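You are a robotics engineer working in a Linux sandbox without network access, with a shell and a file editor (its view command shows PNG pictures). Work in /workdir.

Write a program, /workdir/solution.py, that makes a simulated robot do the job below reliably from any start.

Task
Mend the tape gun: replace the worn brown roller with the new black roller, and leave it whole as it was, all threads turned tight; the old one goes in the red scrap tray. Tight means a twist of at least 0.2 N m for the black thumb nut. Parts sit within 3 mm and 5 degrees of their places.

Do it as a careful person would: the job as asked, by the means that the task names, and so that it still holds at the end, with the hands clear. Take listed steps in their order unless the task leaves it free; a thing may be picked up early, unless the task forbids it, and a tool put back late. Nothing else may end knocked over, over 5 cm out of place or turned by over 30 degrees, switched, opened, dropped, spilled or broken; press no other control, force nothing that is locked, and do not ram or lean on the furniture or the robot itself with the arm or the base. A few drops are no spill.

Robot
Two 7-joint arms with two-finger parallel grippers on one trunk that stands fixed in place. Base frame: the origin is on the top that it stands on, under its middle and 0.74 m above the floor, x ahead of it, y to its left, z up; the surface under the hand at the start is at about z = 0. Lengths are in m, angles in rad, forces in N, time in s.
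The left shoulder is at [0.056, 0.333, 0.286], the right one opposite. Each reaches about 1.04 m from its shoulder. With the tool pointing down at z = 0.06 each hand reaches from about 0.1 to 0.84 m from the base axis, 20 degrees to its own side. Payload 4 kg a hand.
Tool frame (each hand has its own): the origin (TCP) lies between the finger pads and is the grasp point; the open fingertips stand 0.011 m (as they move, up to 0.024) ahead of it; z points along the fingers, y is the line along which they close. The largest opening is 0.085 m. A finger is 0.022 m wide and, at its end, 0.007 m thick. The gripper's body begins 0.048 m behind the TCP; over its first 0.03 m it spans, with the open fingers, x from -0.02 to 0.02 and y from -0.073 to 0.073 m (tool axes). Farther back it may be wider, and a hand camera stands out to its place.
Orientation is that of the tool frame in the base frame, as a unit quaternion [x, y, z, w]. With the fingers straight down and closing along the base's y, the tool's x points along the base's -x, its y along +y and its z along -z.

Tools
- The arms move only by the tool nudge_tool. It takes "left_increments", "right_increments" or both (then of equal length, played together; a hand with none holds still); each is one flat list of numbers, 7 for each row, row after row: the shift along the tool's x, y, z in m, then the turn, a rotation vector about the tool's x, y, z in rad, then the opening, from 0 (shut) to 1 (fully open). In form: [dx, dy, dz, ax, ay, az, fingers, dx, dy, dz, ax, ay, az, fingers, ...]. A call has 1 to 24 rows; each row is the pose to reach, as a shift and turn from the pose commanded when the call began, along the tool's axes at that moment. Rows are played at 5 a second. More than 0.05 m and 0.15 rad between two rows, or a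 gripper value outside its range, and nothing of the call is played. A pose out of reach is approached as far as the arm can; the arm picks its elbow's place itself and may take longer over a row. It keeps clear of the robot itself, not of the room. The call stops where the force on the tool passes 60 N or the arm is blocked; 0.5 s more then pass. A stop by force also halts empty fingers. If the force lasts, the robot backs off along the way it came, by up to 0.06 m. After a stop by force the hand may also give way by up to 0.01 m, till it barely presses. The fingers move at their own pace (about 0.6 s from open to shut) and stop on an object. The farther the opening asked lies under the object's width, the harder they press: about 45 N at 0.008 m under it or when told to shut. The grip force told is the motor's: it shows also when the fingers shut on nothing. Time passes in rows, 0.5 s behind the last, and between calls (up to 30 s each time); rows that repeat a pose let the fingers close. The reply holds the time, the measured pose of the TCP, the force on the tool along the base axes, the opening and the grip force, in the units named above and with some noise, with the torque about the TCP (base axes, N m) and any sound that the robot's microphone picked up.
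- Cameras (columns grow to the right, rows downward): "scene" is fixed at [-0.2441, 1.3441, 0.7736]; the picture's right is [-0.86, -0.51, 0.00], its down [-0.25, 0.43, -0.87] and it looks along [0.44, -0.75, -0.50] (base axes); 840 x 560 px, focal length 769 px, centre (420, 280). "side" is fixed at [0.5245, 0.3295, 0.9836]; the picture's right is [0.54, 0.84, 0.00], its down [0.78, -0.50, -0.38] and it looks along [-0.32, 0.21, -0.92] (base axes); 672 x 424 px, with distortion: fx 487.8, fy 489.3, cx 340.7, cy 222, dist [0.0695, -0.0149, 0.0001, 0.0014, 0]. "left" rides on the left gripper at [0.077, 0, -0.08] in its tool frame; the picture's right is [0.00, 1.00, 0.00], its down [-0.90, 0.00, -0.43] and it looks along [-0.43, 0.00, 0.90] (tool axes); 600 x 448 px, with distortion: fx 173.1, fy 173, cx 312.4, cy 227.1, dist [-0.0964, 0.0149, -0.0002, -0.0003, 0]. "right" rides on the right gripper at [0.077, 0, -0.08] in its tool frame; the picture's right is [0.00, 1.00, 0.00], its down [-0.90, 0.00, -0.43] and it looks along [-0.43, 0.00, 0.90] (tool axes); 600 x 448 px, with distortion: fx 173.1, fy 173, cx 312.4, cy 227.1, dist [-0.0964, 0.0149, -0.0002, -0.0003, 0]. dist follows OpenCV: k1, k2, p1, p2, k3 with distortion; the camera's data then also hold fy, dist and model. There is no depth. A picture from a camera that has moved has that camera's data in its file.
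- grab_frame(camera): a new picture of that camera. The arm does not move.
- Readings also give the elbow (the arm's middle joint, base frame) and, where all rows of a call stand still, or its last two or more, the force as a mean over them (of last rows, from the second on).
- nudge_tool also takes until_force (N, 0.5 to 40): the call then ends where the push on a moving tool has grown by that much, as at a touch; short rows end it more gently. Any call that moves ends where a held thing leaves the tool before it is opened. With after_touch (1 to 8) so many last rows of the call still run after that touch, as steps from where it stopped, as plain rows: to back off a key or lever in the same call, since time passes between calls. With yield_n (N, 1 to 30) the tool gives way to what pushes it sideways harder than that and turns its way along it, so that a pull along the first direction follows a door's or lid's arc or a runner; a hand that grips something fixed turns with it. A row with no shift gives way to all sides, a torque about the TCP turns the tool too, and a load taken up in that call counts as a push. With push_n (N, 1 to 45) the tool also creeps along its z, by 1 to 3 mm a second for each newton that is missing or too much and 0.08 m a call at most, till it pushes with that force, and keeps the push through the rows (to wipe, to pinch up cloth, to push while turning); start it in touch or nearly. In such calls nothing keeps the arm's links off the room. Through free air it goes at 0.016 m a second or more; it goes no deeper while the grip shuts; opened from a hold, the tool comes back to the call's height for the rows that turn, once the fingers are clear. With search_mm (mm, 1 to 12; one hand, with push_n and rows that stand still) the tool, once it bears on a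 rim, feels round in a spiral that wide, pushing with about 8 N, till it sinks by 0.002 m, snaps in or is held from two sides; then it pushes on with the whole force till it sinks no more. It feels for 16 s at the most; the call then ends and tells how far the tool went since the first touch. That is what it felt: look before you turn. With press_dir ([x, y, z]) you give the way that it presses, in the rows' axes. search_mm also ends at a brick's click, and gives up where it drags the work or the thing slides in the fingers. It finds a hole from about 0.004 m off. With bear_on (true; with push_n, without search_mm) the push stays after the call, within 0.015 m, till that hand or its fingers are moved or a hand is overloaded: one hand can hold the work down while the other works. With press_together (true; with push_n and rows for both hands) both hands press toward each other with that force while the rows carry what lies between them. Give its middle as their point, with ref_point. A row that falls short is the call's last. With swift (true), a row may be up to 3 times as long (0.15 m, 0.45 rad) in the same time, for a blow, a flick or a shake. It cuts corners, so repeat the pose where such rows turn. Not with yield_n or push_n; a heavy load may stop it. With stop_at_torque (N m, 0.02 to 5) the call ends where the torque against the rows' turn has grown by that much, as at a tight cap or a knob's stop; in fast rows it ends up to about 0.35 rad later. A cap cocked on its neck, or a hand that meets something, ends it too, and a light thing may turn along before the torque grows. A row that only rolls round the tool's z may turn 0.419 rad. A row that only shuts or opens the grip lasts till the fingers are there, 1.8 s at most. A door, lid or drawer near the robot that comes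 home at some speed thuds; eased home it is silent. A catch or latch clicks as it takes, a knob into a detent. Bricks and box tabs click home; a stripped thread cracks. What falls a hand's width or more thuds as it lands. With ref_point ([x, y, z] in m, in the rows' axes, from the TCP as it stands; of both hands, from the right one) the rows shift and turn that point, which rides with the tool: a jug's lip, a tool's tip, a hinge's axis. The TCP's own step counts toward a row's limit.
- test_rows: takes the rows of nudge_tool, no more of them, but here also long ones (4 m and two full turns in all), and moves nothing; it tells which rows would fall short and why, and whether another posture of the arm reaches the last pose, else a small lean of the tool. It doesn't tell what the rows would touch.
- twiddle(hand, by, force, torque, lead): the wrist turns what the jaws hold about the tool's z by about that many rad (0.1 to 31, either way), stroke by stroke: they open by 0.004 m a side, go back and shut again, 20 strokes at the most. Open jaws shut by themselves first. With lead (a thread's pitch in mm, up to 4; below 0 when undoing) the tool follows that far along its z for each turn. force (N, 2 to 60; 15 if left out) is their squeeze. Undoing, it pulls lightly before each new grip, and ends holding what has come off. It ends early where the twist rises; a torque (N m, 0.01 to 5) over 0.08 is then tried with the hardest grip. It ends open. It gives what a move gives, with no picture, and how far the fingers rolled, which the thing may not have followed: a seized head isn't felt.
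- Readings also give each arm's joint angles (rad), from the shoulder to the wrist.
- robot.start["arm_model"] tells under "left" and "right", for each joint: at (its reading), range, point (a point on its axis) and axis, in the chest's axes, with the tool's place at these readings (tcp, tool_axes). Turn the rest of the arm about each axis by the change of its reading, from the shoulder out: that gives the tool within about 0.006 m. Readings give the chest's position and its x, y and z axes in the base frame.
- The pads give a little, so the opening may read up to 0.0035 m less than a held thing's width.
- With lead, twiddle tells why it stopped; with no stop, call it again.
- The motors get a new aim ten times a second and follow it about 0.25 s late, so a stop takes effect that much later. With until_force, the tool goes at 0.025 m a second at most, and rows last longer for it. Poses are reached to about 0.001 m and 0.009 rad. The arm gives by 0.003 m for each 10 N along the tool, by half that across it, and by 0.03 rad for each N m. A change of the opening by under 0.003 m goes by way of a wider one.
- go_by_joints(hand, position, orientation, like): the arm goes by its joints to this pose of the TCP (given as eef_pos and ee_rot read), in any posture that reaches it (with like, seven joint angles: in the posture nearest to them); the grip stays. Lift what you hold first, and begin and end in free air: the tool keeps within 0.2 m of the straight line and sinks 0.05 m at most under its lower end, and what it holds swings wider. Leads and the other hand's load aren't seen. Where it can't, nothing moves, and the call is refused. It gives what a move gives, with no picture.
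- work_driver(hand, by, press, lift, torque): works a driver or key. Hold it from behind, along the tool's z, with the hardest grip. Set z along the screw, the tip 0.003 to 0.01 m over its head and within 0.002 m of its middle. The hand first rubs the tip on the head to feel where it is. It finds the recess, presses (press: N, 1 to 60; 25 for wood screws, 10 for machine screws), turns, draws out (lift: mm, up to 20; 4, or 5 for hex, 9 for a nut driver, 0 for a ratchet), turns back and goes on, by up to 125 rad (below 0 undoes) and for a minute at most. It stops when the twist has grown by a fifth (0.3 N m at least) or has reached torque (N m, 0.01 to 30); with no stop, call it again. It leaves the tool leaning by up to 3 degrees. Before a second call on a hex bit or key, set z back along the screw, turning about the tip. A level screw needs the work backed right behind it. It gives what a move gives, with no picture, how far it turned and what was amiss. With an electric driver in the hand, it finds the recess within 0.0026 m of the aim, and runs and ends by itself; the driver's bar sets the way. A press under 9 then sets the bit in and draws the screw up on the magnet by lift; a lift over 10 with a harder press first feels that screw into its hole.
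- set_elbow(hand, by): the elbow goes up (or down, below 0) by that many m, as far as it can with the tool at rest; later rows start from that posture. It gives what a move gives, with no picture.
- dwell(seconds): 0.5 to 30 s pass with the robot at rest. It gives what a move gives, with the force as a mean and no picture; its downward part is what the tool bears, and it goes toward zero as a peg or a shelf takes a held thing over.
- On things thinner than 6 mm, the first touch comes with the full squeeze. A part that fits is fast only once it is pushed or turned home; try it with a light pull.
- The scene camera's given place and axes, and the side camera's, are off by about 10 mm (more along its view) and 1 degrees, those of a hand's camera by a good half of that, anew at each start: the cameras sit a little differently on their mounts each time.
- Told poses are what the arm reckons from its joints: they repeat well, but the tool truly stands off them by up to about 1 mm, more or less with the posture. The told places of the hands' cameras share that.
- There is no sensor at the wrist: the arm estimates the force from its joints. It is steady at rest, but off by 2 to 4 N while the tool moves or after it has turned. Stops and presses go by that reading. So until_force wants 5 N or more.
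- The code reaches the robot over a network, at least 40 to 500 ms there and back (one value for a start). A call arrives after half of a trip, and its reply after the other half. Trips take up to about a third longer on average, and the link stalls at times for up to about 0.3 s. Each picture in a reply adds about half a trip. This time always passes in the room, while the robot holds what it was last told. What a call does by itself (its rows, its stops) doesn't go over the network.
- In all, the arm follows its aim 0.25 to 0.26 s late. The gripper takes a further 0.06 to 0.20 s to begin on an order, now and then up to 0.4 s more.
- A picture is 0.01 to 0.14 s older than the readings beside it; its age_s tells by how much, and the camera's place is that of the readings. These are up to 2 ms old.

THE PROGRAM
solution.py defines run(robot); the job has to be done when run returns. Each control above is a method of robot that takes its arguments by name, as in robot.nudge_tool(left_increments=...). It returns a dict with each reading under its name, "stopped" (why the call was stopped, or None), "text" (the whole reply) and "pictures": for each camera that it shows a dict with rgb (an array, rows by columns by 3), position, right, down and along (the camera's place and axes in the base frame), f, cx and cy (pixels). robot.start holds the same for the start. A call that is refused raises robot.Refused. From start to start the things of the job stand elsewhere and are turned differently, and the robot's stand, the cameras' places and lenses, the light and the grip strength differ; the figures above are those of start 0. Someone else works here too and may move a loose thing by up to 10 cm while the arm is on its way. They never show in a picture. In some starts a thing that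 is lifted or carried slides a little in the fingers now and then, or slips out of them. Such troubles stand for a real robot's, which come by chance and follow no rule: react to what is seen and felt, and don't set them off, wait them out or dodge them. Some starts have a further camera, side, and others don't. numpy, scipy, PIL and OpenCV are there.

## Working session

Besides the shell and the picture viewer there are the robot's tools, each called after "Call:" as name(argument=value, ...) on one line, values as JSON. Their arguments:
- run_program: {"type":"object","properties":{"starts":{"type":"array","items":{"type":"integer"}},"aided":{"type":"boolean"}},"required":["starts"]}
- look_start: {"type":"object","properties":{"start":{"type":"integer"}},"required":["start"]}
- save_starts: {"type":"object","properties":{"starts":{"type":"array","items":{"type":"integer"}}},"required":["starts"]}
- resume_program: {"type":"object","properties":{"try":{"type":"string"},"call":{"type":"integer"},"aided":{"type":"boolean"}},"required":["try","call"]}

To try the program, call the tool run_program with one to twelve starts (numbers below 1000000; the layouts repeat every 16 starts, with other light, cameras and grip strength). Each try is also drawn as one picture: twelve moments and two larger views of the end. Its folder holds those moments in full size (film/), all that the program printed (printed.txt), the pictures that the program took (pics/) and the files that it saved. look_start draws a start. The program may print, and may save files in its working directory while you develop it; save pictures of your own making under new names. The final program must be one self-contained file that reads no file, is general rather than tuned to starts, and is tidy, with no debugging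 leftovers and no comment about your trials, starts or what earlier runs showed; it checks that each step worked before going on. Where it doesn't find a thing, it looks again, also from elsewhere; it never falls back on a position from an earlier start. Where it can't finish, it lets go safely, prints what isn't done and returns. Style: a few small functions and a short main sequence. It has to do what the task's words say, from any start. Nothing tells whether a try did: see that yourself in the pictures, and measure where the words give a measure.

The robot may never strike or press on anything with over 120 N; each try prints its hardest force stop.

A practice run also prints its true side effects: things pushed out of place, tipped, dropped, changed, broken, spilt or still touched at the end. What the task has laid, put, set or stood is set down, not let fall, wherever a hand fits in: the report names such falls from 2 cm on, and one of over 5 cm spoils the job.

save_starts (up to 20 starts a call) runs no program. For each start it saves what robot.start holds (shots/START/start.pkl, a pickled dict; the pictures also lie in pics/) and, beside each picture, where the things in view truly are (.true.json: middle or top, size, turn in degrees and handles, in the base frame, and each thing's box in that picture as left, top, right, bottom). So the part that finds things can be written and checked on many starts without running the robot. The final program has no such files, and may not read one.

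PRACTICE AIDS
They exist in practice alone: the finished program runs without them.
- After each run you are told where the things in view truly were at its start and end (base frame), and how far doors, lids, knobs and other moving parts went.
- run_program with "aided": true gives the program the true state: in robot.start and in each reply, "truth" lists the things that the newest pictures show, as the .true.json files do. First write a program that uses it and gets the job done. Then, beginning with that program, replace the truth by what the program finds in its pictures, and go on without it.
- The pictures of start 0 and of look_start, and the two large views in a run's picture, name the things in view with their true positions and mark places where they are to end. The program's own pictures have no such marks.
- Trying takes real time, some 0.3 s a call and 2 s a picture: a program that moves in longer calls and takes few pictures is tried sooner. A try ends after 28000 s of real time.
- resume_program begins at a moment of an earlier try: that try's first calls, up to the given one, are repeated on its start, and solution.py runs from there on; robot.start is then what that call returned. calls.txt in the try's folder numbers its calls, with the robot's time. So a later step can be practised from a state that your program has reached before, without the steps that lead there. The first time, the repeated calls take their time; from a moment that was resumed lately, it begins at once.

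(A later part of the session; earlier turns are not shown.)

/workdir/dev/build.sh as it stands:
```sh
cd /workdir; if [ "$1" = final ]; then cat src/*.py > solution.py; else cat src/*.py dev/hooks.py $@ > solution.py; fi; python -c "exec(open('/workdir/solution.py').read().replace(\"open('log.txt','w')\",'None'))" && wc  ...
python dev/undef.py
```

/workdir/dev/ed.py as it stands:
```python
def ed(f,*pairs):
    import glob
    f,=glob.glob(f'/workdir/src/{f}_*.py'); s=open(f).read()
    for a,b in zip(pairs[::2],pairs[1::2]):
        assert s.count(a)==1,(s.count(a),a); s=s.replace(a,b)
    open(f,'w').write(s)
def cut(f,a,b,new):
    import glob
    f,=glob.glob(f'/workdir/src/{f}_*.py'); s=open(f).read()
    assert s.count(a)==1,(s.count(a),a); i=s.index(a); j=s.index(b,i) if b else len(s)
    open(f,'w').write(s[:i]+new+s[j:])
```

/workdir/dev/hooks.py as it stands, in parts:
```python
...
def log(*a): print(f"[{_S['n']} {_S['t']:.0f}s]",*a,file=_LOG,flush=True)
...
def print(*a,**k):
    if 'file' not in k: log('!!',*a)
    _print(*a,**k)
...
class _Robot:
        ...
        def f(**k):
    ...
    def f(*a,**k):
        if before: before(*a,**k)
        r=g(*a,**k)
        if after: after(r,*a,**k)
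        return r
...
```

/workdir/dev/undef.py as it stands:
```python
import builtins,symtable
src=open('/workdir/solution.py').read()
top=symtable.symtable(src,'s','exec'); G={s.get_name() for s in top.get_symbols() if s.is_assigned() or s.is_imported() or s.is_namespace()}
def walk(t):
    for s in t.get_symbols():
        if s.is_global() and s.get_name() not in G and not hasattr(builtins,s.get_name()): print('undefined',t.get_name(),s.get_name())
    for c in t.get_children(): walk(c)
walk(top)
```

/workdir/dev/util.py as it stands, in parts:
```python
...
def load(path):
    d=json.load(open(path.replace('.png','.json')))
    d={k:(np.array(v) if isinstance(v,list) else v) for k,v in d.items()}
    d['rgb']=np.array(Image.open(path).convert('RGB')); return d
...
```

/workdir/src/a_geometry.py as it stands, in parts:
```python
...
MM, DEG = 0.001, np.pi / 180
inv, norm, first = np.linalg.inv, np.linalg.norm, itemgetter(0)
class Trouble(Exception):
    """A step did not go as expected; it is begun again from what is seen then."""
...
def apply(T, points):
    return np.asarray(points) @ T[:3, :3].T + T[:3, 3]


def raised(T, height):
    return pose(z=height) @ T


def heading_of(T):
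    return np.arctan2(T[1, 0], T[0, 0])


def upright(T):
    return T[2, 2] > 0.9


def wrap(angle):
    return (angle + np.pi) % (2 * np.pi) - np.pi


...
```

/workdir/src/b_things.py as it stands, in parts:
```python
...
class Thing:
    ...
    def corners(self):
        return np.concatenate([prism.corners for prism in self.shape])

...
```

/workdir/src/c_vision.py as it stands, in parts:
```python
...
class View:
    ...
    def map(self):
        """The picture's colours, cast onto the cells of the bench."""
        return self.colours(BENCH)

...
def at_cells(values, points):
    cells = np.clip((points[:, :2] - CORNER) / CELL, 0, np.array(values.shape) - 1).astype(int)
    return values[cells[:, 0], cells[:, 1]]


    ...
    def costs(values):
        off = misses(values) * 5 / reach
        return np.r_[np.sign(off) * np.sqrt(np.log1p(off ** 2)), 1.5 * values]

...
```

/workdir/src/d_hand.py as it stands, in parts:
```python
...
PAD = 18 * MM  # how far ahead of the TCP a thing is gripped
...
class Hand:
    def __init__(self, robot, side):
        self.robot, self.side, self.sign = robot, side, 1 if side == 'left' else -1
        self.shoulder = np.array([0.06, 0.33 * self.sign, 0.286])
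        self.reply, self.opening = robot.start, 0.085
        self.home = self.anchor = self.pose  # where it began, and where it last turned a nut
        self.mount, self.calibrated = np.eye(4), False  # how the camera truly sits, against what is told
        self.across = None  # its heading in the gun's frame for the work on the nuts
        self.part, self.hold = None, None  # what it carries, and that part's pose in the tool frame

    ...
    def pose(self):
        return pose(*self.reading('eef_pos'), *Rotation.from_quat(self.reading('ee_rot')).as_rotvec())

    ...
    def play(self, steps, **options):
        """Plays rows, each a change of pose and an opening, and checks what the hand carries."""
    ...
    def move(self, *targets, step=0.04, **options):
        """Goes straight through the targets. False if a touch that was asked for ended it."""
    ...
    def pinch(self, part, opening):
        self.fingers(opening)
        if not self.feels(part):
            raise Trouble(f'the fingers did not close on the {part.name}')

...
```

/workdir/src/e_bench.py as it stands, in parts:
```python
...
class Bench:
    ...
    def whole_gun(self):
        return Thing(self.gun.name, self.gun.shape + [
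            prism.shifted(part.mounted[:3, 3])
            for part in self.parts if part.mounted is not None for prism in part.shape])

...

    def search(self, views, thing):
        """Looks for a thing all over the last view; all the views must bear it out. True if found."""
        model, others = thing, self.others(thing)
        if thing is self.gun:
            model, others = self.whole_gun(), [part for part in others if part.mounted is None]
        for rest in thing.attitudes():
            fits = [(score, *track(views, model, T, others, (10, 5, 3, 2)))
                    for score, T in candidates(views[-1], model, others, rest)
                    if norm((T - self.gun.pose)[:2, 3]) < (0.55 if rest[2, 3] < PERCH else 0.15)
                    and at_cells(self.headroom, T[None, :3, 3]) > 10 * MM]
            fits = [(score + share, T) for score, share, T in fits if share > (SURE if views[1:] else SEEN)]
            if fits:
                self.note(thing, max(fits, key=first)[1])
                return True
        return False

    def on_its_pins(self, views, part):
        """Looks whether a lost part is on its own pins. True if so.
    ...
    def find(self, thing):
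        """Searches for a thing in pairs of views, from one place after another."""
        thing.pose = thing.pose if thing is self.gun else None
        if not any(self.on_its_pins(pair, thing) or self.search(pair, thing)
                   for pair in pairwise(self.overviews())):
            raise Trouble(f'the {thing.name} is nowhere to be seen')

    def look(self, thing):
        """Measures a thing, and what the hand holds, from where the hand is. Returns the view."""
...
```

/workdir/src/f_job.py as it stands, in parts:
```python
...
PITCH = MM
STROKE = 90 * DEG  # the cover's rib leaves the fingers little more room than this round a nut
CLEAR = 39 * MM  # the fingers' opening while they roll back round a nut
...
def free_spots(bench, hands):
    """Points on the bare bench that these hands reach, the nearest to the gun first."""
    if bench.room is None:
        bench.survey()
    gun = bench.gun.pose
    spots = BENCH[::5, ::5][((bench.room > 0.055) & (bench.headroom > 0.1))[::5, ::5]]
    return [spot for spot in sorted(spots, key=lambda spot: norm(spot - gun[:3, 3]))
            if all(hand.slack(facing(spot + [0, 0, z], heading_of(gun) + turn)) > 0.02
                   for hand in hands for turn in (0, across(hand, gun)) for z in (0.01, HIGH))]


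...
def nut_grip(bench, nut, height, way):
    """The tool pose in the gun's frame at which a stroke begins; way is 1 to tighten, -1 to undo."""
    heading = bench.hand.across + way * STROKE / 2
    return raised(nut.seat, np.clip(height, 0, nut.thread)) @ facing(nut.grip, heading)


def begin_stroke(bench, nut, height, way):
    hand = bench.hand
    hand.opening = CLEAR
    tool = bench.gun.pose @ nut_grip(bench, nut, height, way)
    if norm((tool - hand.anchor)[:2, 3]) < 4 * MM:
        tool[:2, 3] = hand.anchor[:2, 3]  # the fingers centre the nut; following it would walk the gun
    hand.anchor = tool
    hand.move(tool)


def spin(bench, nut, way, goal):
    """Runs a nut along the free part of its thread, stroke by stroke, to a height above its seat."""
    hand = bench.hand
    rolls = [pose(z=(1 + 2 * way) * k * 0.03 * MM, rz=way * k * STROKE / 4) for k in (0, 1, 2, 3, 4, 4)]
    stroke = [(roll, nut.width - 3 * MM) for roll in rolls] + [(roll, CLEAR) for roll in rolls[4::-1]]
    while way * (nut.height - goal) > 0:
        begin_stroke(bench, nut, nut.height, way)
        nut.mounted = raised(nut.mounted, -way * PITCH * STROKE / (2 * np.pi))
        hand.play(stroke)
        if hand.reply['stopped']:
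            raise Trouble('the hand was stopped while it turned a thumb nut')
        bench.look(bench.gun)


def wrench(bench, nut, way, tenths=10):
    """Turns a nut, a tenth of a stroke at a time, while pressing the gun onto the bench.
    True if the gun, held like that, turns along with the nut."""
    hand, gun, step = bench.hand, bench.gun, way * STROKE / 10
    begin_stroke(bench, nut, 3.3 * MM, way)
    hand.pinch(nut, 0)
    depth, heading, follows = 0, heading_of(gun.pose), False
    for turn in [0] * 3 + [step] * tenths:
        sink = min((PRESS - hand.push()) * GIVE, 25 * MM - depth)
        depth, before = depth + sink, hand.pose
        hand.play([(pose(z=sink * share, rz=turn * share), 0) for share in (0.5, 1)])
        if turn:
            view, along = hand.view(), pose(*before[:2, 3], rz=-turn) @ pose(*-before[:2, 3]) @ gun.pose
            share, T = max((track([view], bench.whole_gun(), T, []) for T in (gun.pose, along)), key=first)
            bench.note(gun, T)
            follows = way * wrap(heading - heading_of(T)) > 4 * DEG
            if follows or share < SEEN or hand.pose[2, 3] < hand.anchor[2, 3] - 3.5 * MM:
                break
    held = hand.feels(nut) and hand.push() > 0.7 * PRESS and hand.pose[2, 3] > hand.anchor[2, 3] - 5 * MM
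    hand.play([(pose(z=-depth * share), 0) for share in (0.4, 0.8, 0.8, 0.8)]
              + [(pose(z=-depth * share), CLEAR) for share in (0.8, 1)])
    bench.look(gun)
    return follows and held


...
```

View /workdir/v/a.png

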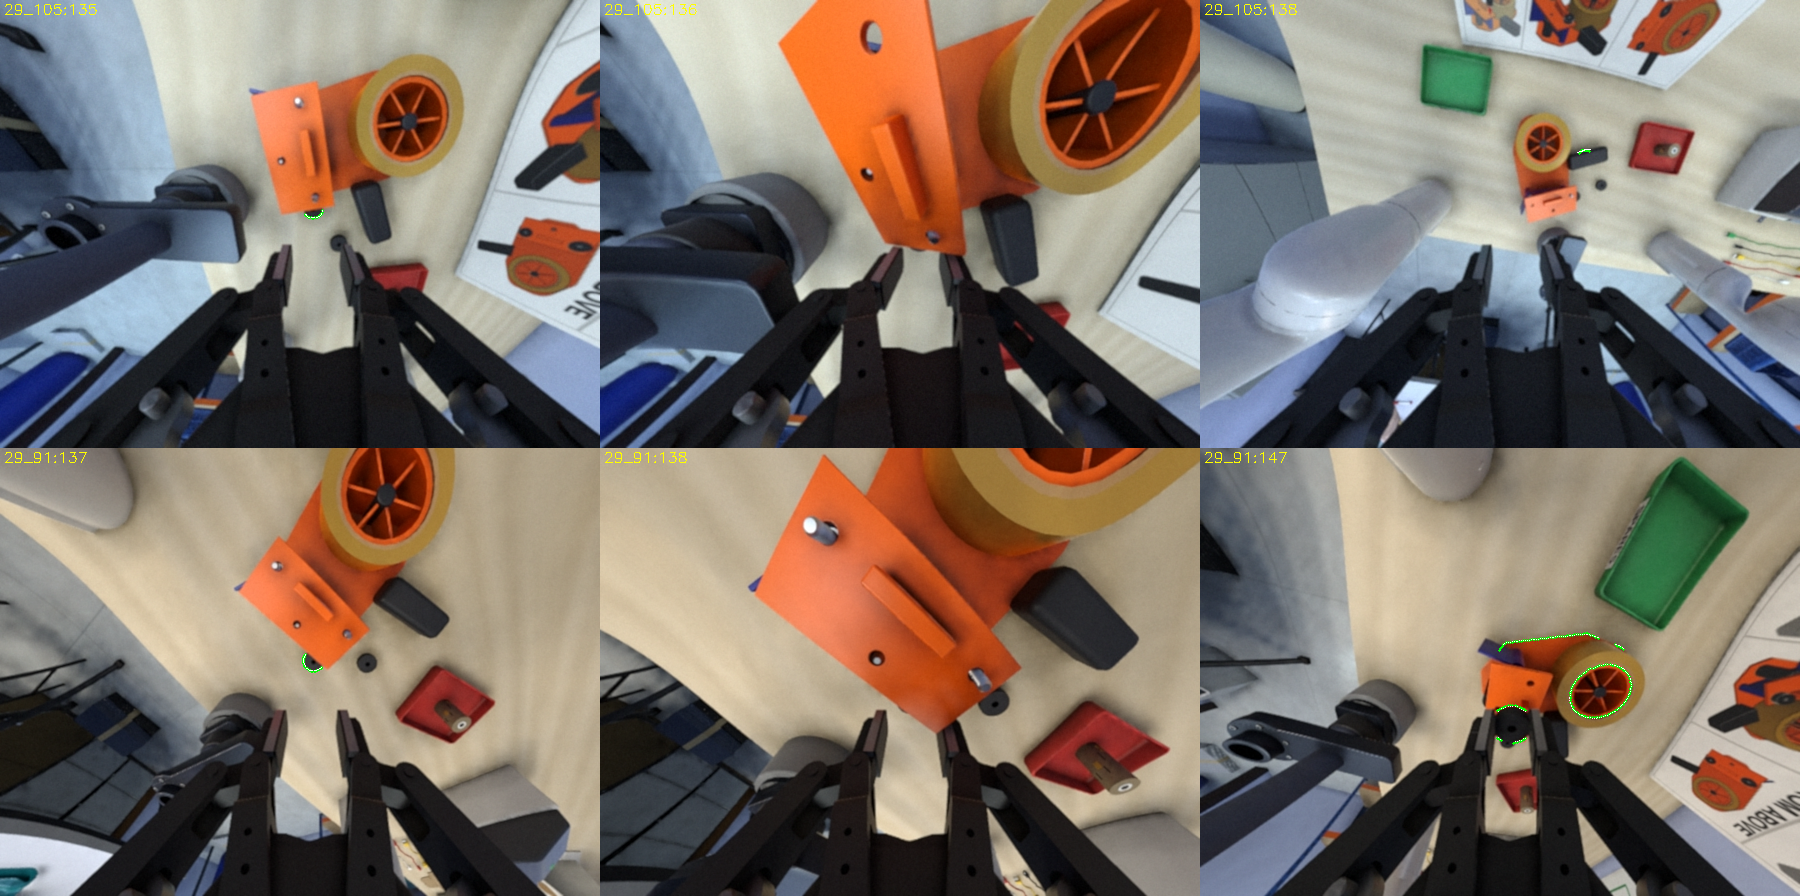

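```bash
cd /workdir && cat > dev/t29.py <<'E'
exec(open('dev/common.py').read())
import collections
rows=[]
for d in sorted(glob.glob(sys.argv[1]+'/fits.pkl')):
    F=[f for f in pickle.load(open(d,'rb')) if f['name']=='tape gun' and f['others'] and abs(f['width']-0.039)<0.0025 and f['tool'][2,3]<0.097]
    hand=[l.split()[3] for l in open(d[:-8]+'log.txt') if ' USE ' in l][0]
    out=collections.defaultdict(str); dr=collections.defaultdict(float)
    for a,b in zip(F,F[1:]):
        if b['pic']!=a['pic']+1: continue
        y=42 if apply(inv(b['T']),b['tool'][:3,3])[1]>0 else -42
        sa,sb=(apply(f['T'],np.array([0,y,65])*MM) for f in (a,b))
        rel=wrap(heading_of(b['tool'])-heading_of(b['T']))/DEG
        way=1 if round(rel/45)%4==3 else -1
        na,nb=(min((t for t in f['truth'] if 'nut' in t['name']),key=lambda t:norm(t['centre']-s)) for f,s in ((a,sa),(b,sb)))
        j=(sb-sa)@b['T'][:3,:3]/MM; off=(sa-apply(b['tool'],[0,0,PAD]))@b['tool'][:3,:3]/MM
        ph=(na['yaw']-heading_of(b['tool'])/DEG+22.5)%45-22.5; turn=(nb['yaw']-na['yaw']+180)%360-180
        dh=wrap(heading_of(b['T'])-heading_of(a['T']))/DEG
        rows.append((d[5:-9],hand,way,y,round(rel),norm(j),np.degrees(np.arctan2(j[1],j[0])),ph,turn,off[0],off[1],dh,(b['tool'][2,3]-PAD-na['centre'][2])/MM))
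        out[way,y]+='.' if norm(j)<3.5 else str(round(rows[-1][6]/45)%8); dr[way,y]+=dh
    print(d[5:-9].ljust(12),hand[0],rows[-1][4],*[f"{v:23}{dr[k]:4.0f} |" for k,v in out.items()])
pickle.dump(rows,open('/tmp/rows.pkl','wb'))
E
python dev/t29.py 'runs/02[789]_start*'
```

```text
027_start65  r 135 .0.....................   4 | .....5.................   3 | ...................      -1 | ...............7...      -2 |
027_start66  r 136 .........5....55....50.  13 | ........73.........4...   5 | ...................      -1 | ...........7....5.       -8 |
027_start67  r 45 .......................   5 | ..5.........5....4.....   6 |
027_start68  r 135 ........6.....5........  11 | ......035..............   9 | ...................      -4 | ....7.....17..7....       2 |
027_start69  r 135 .......................   5 | .....3..7..............   4 | ...................      -2 | ...................      -2 |
027_start71  r 135 ...................5...   8 | .7.....................   6 | ................7..      -3 | .............7.7...       2 |
027_start73  r 135 ......2...........040..   5 | .....5......504..503...  12 | ...................      -0 | ..7............7.1.       2 |
027_start74  l 135 .......................   4 | .....5.................   3 | ...................      -5 | ........7..........      -3 |
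027_start75  l -45 ..5.1....1.......1.....  -2 | ....1..1...............   0 | 3..................      -4 | .............30....      -8 |
027_start77  l -45 .......1..1............  -2 | ......1................   2 | .............0.....      -4 | ......3............     -10 |
027_start78  r 135 .......................   7 | ........5..........5...   8 | ...................      -1 | .........30....7...       1 |
027_start79  r 135 ........5..............   9 | ........5..............   5 | ...............5...      -3 | ...................      -2 |
028_start67  r 87 ...................50...   5 | ........................   5 | ...................      -2 | ...................      -3 |
028_start80  l 135 ....1..................   3 | .......................   3 | ...................      -4 | ...7.0.7.1............1. -11 |
028_start81  r 99 ........................   3 | ........0...............   4 | ....................     -1 | ...................      -2 |
028_start82  r 91 ...............1........   4 | ........................   6 | ...................      -2 | ....74......75.....      -1 |
028_start83  r 105 ......3...........0.....   5 | .......03...............   5 | ....................     -3 | ............741....      -1 |
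028_start86  l 89 ...................04...   6 | 6.......................   7 | ...................      -4 | .....1...33.....41.     -15 |
028_start88  r 104 ........................   4 | ...................5....   4 | ............7......      -2 | ..........7......4.      -2 |
028_start89  r 99 ........................   6 | ........................   8 | ...............0...      -2 | 1................7.       1 |
028_start90  l 86 ..............0..5......   5 | ........5...............   2 | ...................      -5 | ......3..........4.      -7 |
028_start91  r 135 .....5....5............  10 | ..................5....   5 | ...................      -2 |
028_start92  r 137 ........................   3 | .......................   5 | .......1...........      -3 | 77.........4.1.....      -9 |
028_start93  l -89 ......1........4......1.  -2 | ........................   2 | ..........3........      -4 | .......3...........     -10 |
029_start100 r 135 ....5...............0..  10 | .......................   7 | ..................       -3 | ..................       -2 |
029_start101 r 135 .......................   5 | .5.....................   3 | ..................       -3 | ...174..........5.       -2 |
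029_start102 l 135 .......................   5 | .......................   4 | ................3.       -5 | .........7........       -4 |
029_start103 r 136 ..............0........   6 | .....5.....4...........   5 | ..........05......       -4 | ....731...........       -2 |
029_start105 r 44 ........1.505..56.5....  11 | .....5.55..5........55.  11 |
029_start80  l 136 .......47...........5..   7 | .......................   4 | ..................       -4 | 1...7.....3....37.       -8 |
029_start88  r 135 .......................   4 | ....................5..   4 | ..................       -1 | ...........7.31.0.       -1 |
029_start91  r 45 .5......5....5........5  15 | ........55.5...........   5 |
029_start96  l 136 .......................   3 | .................5.....   2 | ..................       -5 | ..................       -6 |
029_start97  r 135 ..50...................   4 | 4...........5..........   1 | .................4       -1 | ......1.7.7...4...        0 |
029_start98  r 135 .......5.0...6........5  11 | ...........5........5..   8 | ..5..............7        0 | ....74............        0 |
029_start99  r 136 .....................5.   9 | .....5.................   5 | ..................       -4 | .......3.7........       -5 |
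```

```bash
cd /workdir && python - <<'E'
import pickle,numpy as np
R=pickle.load(open('/tmp/rows.pkl','rb'))
A=np.array([r[2:] for r in R]); way,y,rel,j,dirn,ph,turn,ox,oy,dh,dz=A.T
ok=(abs(abs(rel)-90)>40)&(np.hypot(ox,oy)<2.5)
main=(j>4.5)&(abs((dirn-rel)%360-180)<30)
for w in (-1,1):
  for yy in (42,-42):
    m=ok&(way==w)&(y==yy); print('way',w,yy,m.sum(),main[m].mean().round(3),'turn',np.percentile(turn[m&main],[10,50,90]) if (m&main).any() else '',np.percentile(turn[m&~main],[10,50,90]))
    print('  phase',[(b,int((m&(ph>=b)&(ph<b+5)).sum()),int((main&m&(ph>=b)&(ph<b+5)).sum())) for b in np.arange(-22.5,22,5).tolist()])
    print('  ox',[(b,int((m&(ox>=b)&(ox<b+1)).sum()),int((main&m&(ox>=b)&(ox<b+1)).sum())) for b in np.arange(-2.5,2,1).tolist()])
    print('  oy',[(b,int((m&(oy>=b)&(oy<b+1)).sum()),int((main&m&(oy>=b)&(oy<b+1)).sum())) for b in np.arange(-2.5,2,1).tolist()])
    print('  dz',[(b,int((m&(dz>=b)&(dz<b+.5)).sum()),int((main&m&(dz>=b)&(dz<b+.5)).sum())) for b in np.arange(-0.5,4,.5).tolist()])
print(np.percentile(j[main],[10,50,90]))
E
```

```text
way -1 42 758 0.034 turn [88. 92. 93.] [90. 90. 91.]
  phase [(-22.5, 345, 7), (-17.5, 7, 0), (-12.5, 0, 0), (-7.5, 0, 0), (-2.5, 0, 0), (2.5, 0, 0), (7.5, 0, 0), (12.5, 7, 1), (17.5, 399, 18)]
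  ox [(-2.5, 7, 0), (-1.5, 62, 3), (-0.5, 289, 9), (0.5, 304, 11), (1.5, 96, 3)]
  oy [(-2.5, 42, 1), (-1.5, 169, 6), (-0.5, 280, 10), (0.5, 212, 5), (1.5, 55, 4)]
  dz [(-0.5, 1, 0), (0.0, 5, 0), (0.5, 46, 3), (1.0, 156, 7), (1.5, 251, 8), (2.0, 189, 6), (2.5, 87, 2), (3.0, 21, 0), (3.5, 1, 0)]
way -1 -42 737 0.038 turn [86.7 90.  91. ] [90. 90. 91.]
  phase [(-22.5, 295, 6), (-17.5, 15, 0), (-12.5, 0, 0), (-7.5, 0, 0), (-2.5, 0, 0), (2.5, 0, 0), (7.5, 0, 0), (12.5, 1, 0), (17.5, 426, 22)]
  ox [(-2.5, 22, 0), (-1.5, 161, 6), (-0.5, 309, 10), (0.5, 201, 10), (1.5, 44, 2)]
  oy [(-2.5, 66, 0), (-1.5, 203, 5), (-0.5, 240, 14), (0.5, 176, 8), (1.5, 52, 1)]
  dz [(-0.5, 1, 0), (0.0, 5, 2), (0.5, 38, 2), (1.0, 127, 8), (1.5, 276, 12), (2.0, 216, 4), (2.5, 65, 0), (3.0, 7, 0), (3.5, 2, 0)]
way 1 42 554 0.009 turn [-90. -89. -88.] [-91. -90. -90.]
  phase [(-22.5, 282, 3), (-17.5, 0, 0), (-12.5, 0, 0), (-7.5, 1, 0), (-2.5, 0, 0), (2.5, 0, 0), (7.5, 0, 0), (12.5, 0, 0), (17.5, 271, 2)]
  ox [(-2.5, 14, 1), (-1.5, 79, 0), (-0.5, 270, 3), (0.5, 145, 0), (1.5, 46, 1)]
  oy [(-2.5, 26, 1), (-1.5, 107, 2), (-0.5, 181, 1), (0.5, 169, 1), (1.5, 71, 0)]
  dz [(-0.5, 0, 0), (0.0, 9, 0), (0.5, 38, 0), (1.0, 111, 3), (1.5, 212, 2), (2.0, 136, 0), (2.5, 38, 0), (3.0, 7, 0), (3.5, 2, 0)]
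way 1 -42 409 0.051 turn [-91. -87. -84.] [-91. -90. -90.]
  phase [(-22.5, 247, 13), (-17.5, 3, 0), (-12.5, 0, 0), (-7.5, 0, 0), (-2.5, 0, 0), (2.5, 7, 0), (7.5, 5, 0), (12.5, 0, 0), (17.5, 147, 8)]
  ox [(-2.5, 2, 0), (-1.5, 23, 0), (-0.5, 99, 6), (0.5, 178, 6), (1.5, 107, 9)]
  oy [(-2.5, 12, 0), (-1.5, 64, 1), (-0.5, 146, 8), (0.5, 136, 11), (1.5, 51, 1)]
  dz [(-0.5, 0, 0), (0.0, 3, 0), (0.5, 33, 2), (1.0, 85, 3), (1.5, 147, 9), (2.0, 97, 5), (2.5, 30, 1), (3.0, 11, 1), (3.5, 0, 0)]
[5.60569137 6.90861273 8.06546491]
```

```bash
cd /workdir && cat > /tmp/t.py <<'E'
__name__='x'; exec(open('dev/t13.py').read())
import os
W=Bench(R).whole_gun(); seen=set()
for d in sorted(glob.glob('runs/02[1-9]_start*')):
  if not os.path.exists(d+'/search.pkl'): continue
  for i,s in enumerate(pickle.load(open(d+'/search.pkl','rb'))):
    if s['found'] is None or s['pic']<30 or (d,s['name'],s['lost']) in seen: continue
    seen.add((d,s['name'],s['lost']))
    th=Bench(R).parts[s['index']]
    P=apply(inv(s['gun'])@s['found'],th.corners())[:,:2]/MM
    gap=min(-cv2.pointPolygonTest(cv2.convexHull(np.float32(p.corners[:,:2]/MM)),tuple(map(float,q)),True) for p in W.shape for q in P)
    print(d[5:],s['name'],P.mean(0).round(),round(gap),'up' if upright(s['found']) else 'lying', 'slip' if f"{s['name']} slipped" in open(d+'/log.txt').read() else 'moved')
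E
python /tmp/t.py | sort -k2
```

```text
029_start102 blue guard [ -16. -209.] 92 up moved
023_start33 blue guard [ -27. -436.] 283 lying slip
023_start40 blue guard [ -6. -78.] -45 up slip
026_start51 blue guard [ 120. -236.] 43 lying moved
029_start99 blue guard [ 164. -240.] 64 up moved
026_start49 blue guard [ 167. -267.] 95 lying moved
026_start50 blue guard [ 168. -219.] 62 lying moved
026_start55 blue guard [ 182. -194.] 45 up moved
023_start43 blue guard [-85.   5.] 16 up slip
029_start96 blue guard [186.  12.] 10 up moved
026_start52 blue guard [199. 245.] 135 lying moved
026_start58 blue guard [257. 125.] 76 lying moved
026_start55 new roller [ 149. -260.] 118 lying moved
023_start43 new roller [ 16. 135.] 58 up slip
023_start43 new roller [ 2. 81.] 4 lying slip
023_start33 new roller [ 28. 175.] 95 up moved
023_start30 new roller [ 56. 309.] 224 up moved
023_start22 new roller [ 69. 306.] 219 up moved
023_start25 new roller [ 96. 171.] 83 up moved
028_start92 new roller [-149.   28.] 83 lying slip
028_start92 new roller [-167.   47.] 109 up slip
023_start21 new roller [111. 128.] 44 up moved
023_start29 new roller [116. 284.] 197 up moved
027_start67 side cover [  68. -257.] 74 up moved
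028_start93 side cover [ -43. -239.] 95 up moved
023_start40 side cover [ 157. -171.] 14 up slip
027_start71 side cover [ 181. -211.] 62 up moved
028_start89 side cover [ 239. -423.] 267 up moved
023_start43 side cover [-13. -81.] -14 up slip
023_start33 side cover [-61. -27.] 3 up slip
027_start75 thumb nut [ -4. -87.] 17 up moved
023_start43 thumb nut [ 15. -81.] 12 up slip
023_start32 thumb nut [ 249. -154.] 150 lying slip
026_start54 thumb nut [ 66. 130.] 46 up moved
029_start105 thumb nut [ 86. -82.] -13 up moved
028_start86 thumb nut [-112.  -74.] 61 up moved
023_start35 thumb nut [-129.  -45.] 71 up slip
023_start43 thumb nut [-150. -177.] 150 up slip
028_start91 thumb nut [-174.   48.] 118 lying moved
023_start40 thumb nut [-191. -215.] 206 up slip
029_start91 thumb nut [-57. -50.] 4 up moved
023_start33 thumb nut [-57. -74.] 12 up slip
023_start35 thumb nut [-60. -87.] 24 up slip
023_start44 thumb nut [-76. 106.] 42 up slip
023_start40 thumb nut [120. -60.] 7 up slip
028_start91 thumb nut [161. -92.] 53 up moved
026_start55 thumb nut [174. 101.] 40 up moved
023_start47 thumb nut [214. 176.] 125 up slip
026_start55 worn roller [ 166. -339.] 209 lying moved
026_start58 worn roller [-87. 251.] 175 lying moved
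026_start52 worn roller [189. 219.] 152 lying moved
```

```bash
cd /workdir && python - <<'E'
exec(open('dev/ed.py').read())
cut('f','def begin_stroke','def wrench','''def begin_stroke(bench, nut, height, way):
    bench.hand.opening = CLEAR
    bench.hand.move(bench.gun.pose @ nut_grip(bench, nut, height, way))


def spin(bench, nut, way, goal):
    """Runs a nut along the free part of its thread, stroke by stroke, to a height above its seat.
    Each stroke ends where the first began, so that the gun does not wander over the bench."""
    hand, home = bench.hand, nut.pose
    while way * (nut.height - goal) > 0:
        begin_stroke(bench, nut, nut.height, way)
        x, y = (home - hand.pose)[:2, 3] @ hand.pose[:2, :2]
        whole = np.array([x, y, (1 + 2 * way) * 0.12 * MM, 0, 0, way * STROKE])
        rolls = [pose(*whole * k / 4) for k in (0, 1, 2, 3, 4, 4)]
        nut.mounted = raised(nut.mounted, -way * PITCH * STROKE / (2 * np.pi))
        hand.play([(roll, nut.width - 3 * MM) for roll in rolls] + [(roll, CLEAR) for roll in rolls[4::-1]])
        if hand.reply['stopped']:
            raise Trouble('the hand was stopped while it turned a thumb nut')
        bench.look(bench.gun)


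''')
ed('f','''    hand.pinch(nut, 0)
''','''    level = hand.pose[2, 3]
    hand.pinch(nut, 0)
''','hand.anchor[2, 3] - 3.5','level - 3.5','hand.anchor[2, 3] - 5','level - 5',
'''    """Points on the bare bench that these hands reach, the nearest to the gun first."""''','''    """Points on the bare bench that these hands reach; first those with ample room near the gun."""''',
'''    return [spot for spot in sorted(spots, key=lambda spot: norm(spot - gun[:3, 3]))
''','''    costs = norm(spots - gun[:3, 3], axis=1) - 3 * np.minimum(at_cells(bench.room, spots), 0.07)
    return [spot for spot in spots[costs.argsort()]
''')
ed('d','''        self.home = self.anchor = self.pose  # where it began, and where it last turned a nut
''','''        self.home = self.pose
''')
ed('e','''    def search(self, views, thing):
        """Looks for a thing all over the last view; all the views must bear it out. True if found."""''','''    def search(self, views, thing, not_at=None):
        """Looks for a thing all over the last view; all the views must bear it out. True if found."""''',
'''                    and at_cells(self.headroom, T[None, :3, 3]) > 10 * MM]''','''                    and at_cells(self.headroom, T[None, :3, 3]) > 10 * MM
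                    and (not_at is None or norm((T - not_at)[:3, 3]) > 8 * MM)]''',
'''        """Searches for a thing in pairs of views, from one place after another."""
        thing.pose = thing.pose if thing is self.gun else None
        if not any(self.on_its_pins(pair, thing) or self.search(pair, thing)
''','''        """Searches for a thing in pairs of views, from one place after another.
        What shows where it has just been missed is passed over."""
        missed, thing.pose = (None, thing.pose) if thing is self.gun else (thing.pose, None)
        if not any(self.on_its_pins(pair, thing) or self.search(pair, thing, missed)
''')
E
sh dev/build.sh; for s in 96 99 102; do grep -B14 -A3 "!!" runs/029_start$s/log.txt | cut -c1-170 | grep "MOVED\|guard"; echo; done
```

```text
1342 solution.py
[441 770s] STEP put_on blue guard rt 1695
[447 777s]   p131 fit blue guard xyc 0.86 (436.6 644.2 0.0) 9.9d tilt 0.0 err (-0.3 -0.2 0.2) true 10d 0 
[448 780s]    MOVED blue guard [0.41, 0.587, 0.025] 5.0 0 by 62
[449 780s]    MOVED blue guard [0.408, 0.567, 0.025] 5.0 0 by 20
[449 780s]   p132 fit blue guard xyc 0.00 (436.6 644.2 0.0) 9.9d tilt 0.0 err (11.7 80.8 0.2) true 5d 0 
[456 788s]   p134 fit blue guard xyz 0.13 (240.1 524.1 0.5) 9.3d tilt 0.0 err (-184.8 -39.1 0.7) true 5d 0 
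[456 788s]   p134 fit blue guard xyc 0.89 (423.9 562.3 0.0) 5.2d tilt 0.0 err (-0.7 0.4 0.2) true 5d 0 
[456 788s]   p134 fit blue guard xyc 0.89 (423.9 562.3 0.0) 5.1d tilt 0.0 err (-0.7 0.4 0.2) true 5d 0 
[456 788s] !! put_on: the blue guard was not seen where it had been
[462 796s]   p135 fit blue guard xyc 0.86 (424.0 561.7 0.0) 5.3d tilt 0.0 err (-0.6 -0.3 0.2) true 5d 0 
[464 798s]   p136 fit blue guard xyc 0.85 (424.4 561.8 0.0) 5.4d tilt 0.0 err (-0.3 -0.2 0.2) true 5d 0 

[430 769s] STEP put_on blue guard rt 1722
[436 776s]   p128 fit blue guard xyc 0.90 (327.2 31.4 0.0) -6.1d tilt 0.0 err (-0.1 0.6 0.2) true -6d 0 
[437 779s]    MOVED blue guard [0.352, 0.002, 0.025] -3.0 0 by 54
[438 779s]   p129 fit blue guard xyc 0.01 (329.6 31.1 0.0) -4.9d tilt 0.0 err (-37.9 37.0 0.2) true -3d 0 
[445 786s]   p131 fit blue guard xyz 0.11 (225.5 253.5 0.8) -5.6d tilt 0.0 err (-141.9 259.6 1.0) true -3d 0 
[445 786s]   p131 fit blue guard xyc 0.96 (367.1 -5.4 0.0) -3.1d tilt 0.0 err (-0.6 -0.1 0.2) true -3d 0 
[445 786s]   p131 fit blue guard xyc 0.96 (367.1 -5.5 0.0) -3.1d tilt 0.0 err (-0.7 -0.1 0.2) true -3d 0 
[445 786s] !! put_on: the blue guard was not seen where it had been
[451 794s]   p132 fit blue guard xyc 0.92 (367.0 -5.2 0.0) -3.3d tilt 0.0 err (-0.7 0.2 0.2) true -3d 0 
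[453 797s]   p133 fit blue guard xyc 0.92 (366.9 -5.7 0.0) -3.3d tilt 0.0 err (-0.8 -0.3 0.2) true -3d 0 

[411 632s] STEP put_on blue guard rt 1581
[417 638s]   p123 fit blue guard xyc 0.88 (275.7 34.0 0.0) -30.0d tilt 0.0 err (0.0 -1.3 0.2) true -30d 0 
[418 640s]    MOVED blue guard [0.205, 0.057, 0.025] -12.0 0 by 61
[419 640s]    MOVED blue guard [0.2, 0.058, 0.025] -9.0 0 by 5
[419 640s]   p124 fit blue guard xyc 0.00 (275.7 34.0 0.0) -30.0d tilt 0.0 err (65.0 -10.3 0.2) true -9d 0 
[426 647s]   p126 fit blue guard xyz 0.15 (332.8 225.7 2.9) -30.2d tilt 0.0 err (122.2 181.4 3.1) true -9d 0 
[426 647s]   p126 fit blue guard xyc 0.99 (214.8 49.1 0.0) -9.0d tilt 0.0 err (-0.0 -0.0 0.2) true -9d 0 
[426 647s]   p126 fit blue guard xyc 0.98 (214.9 48.9 0.0) -9.1d tilt 0.0 err (-0.0 -0.1 0.2) true -9d 0 
[426 647s] !! put_on: the blue guard was not seen where it had been
[432 653s]   p127 fit blue guard xyc 0.92 (214.8 48.0 0.0) -9.5d tilt 0.0 err (-0.0 -0.9 0.2) true -9d 0 
[434 655s]   p128 fit blue guard xyc 0.93 (214.8 47.9 0.0) -9.6d tilt 0.0 err (0.0 -1.0 0.2) true -9d 0 
```

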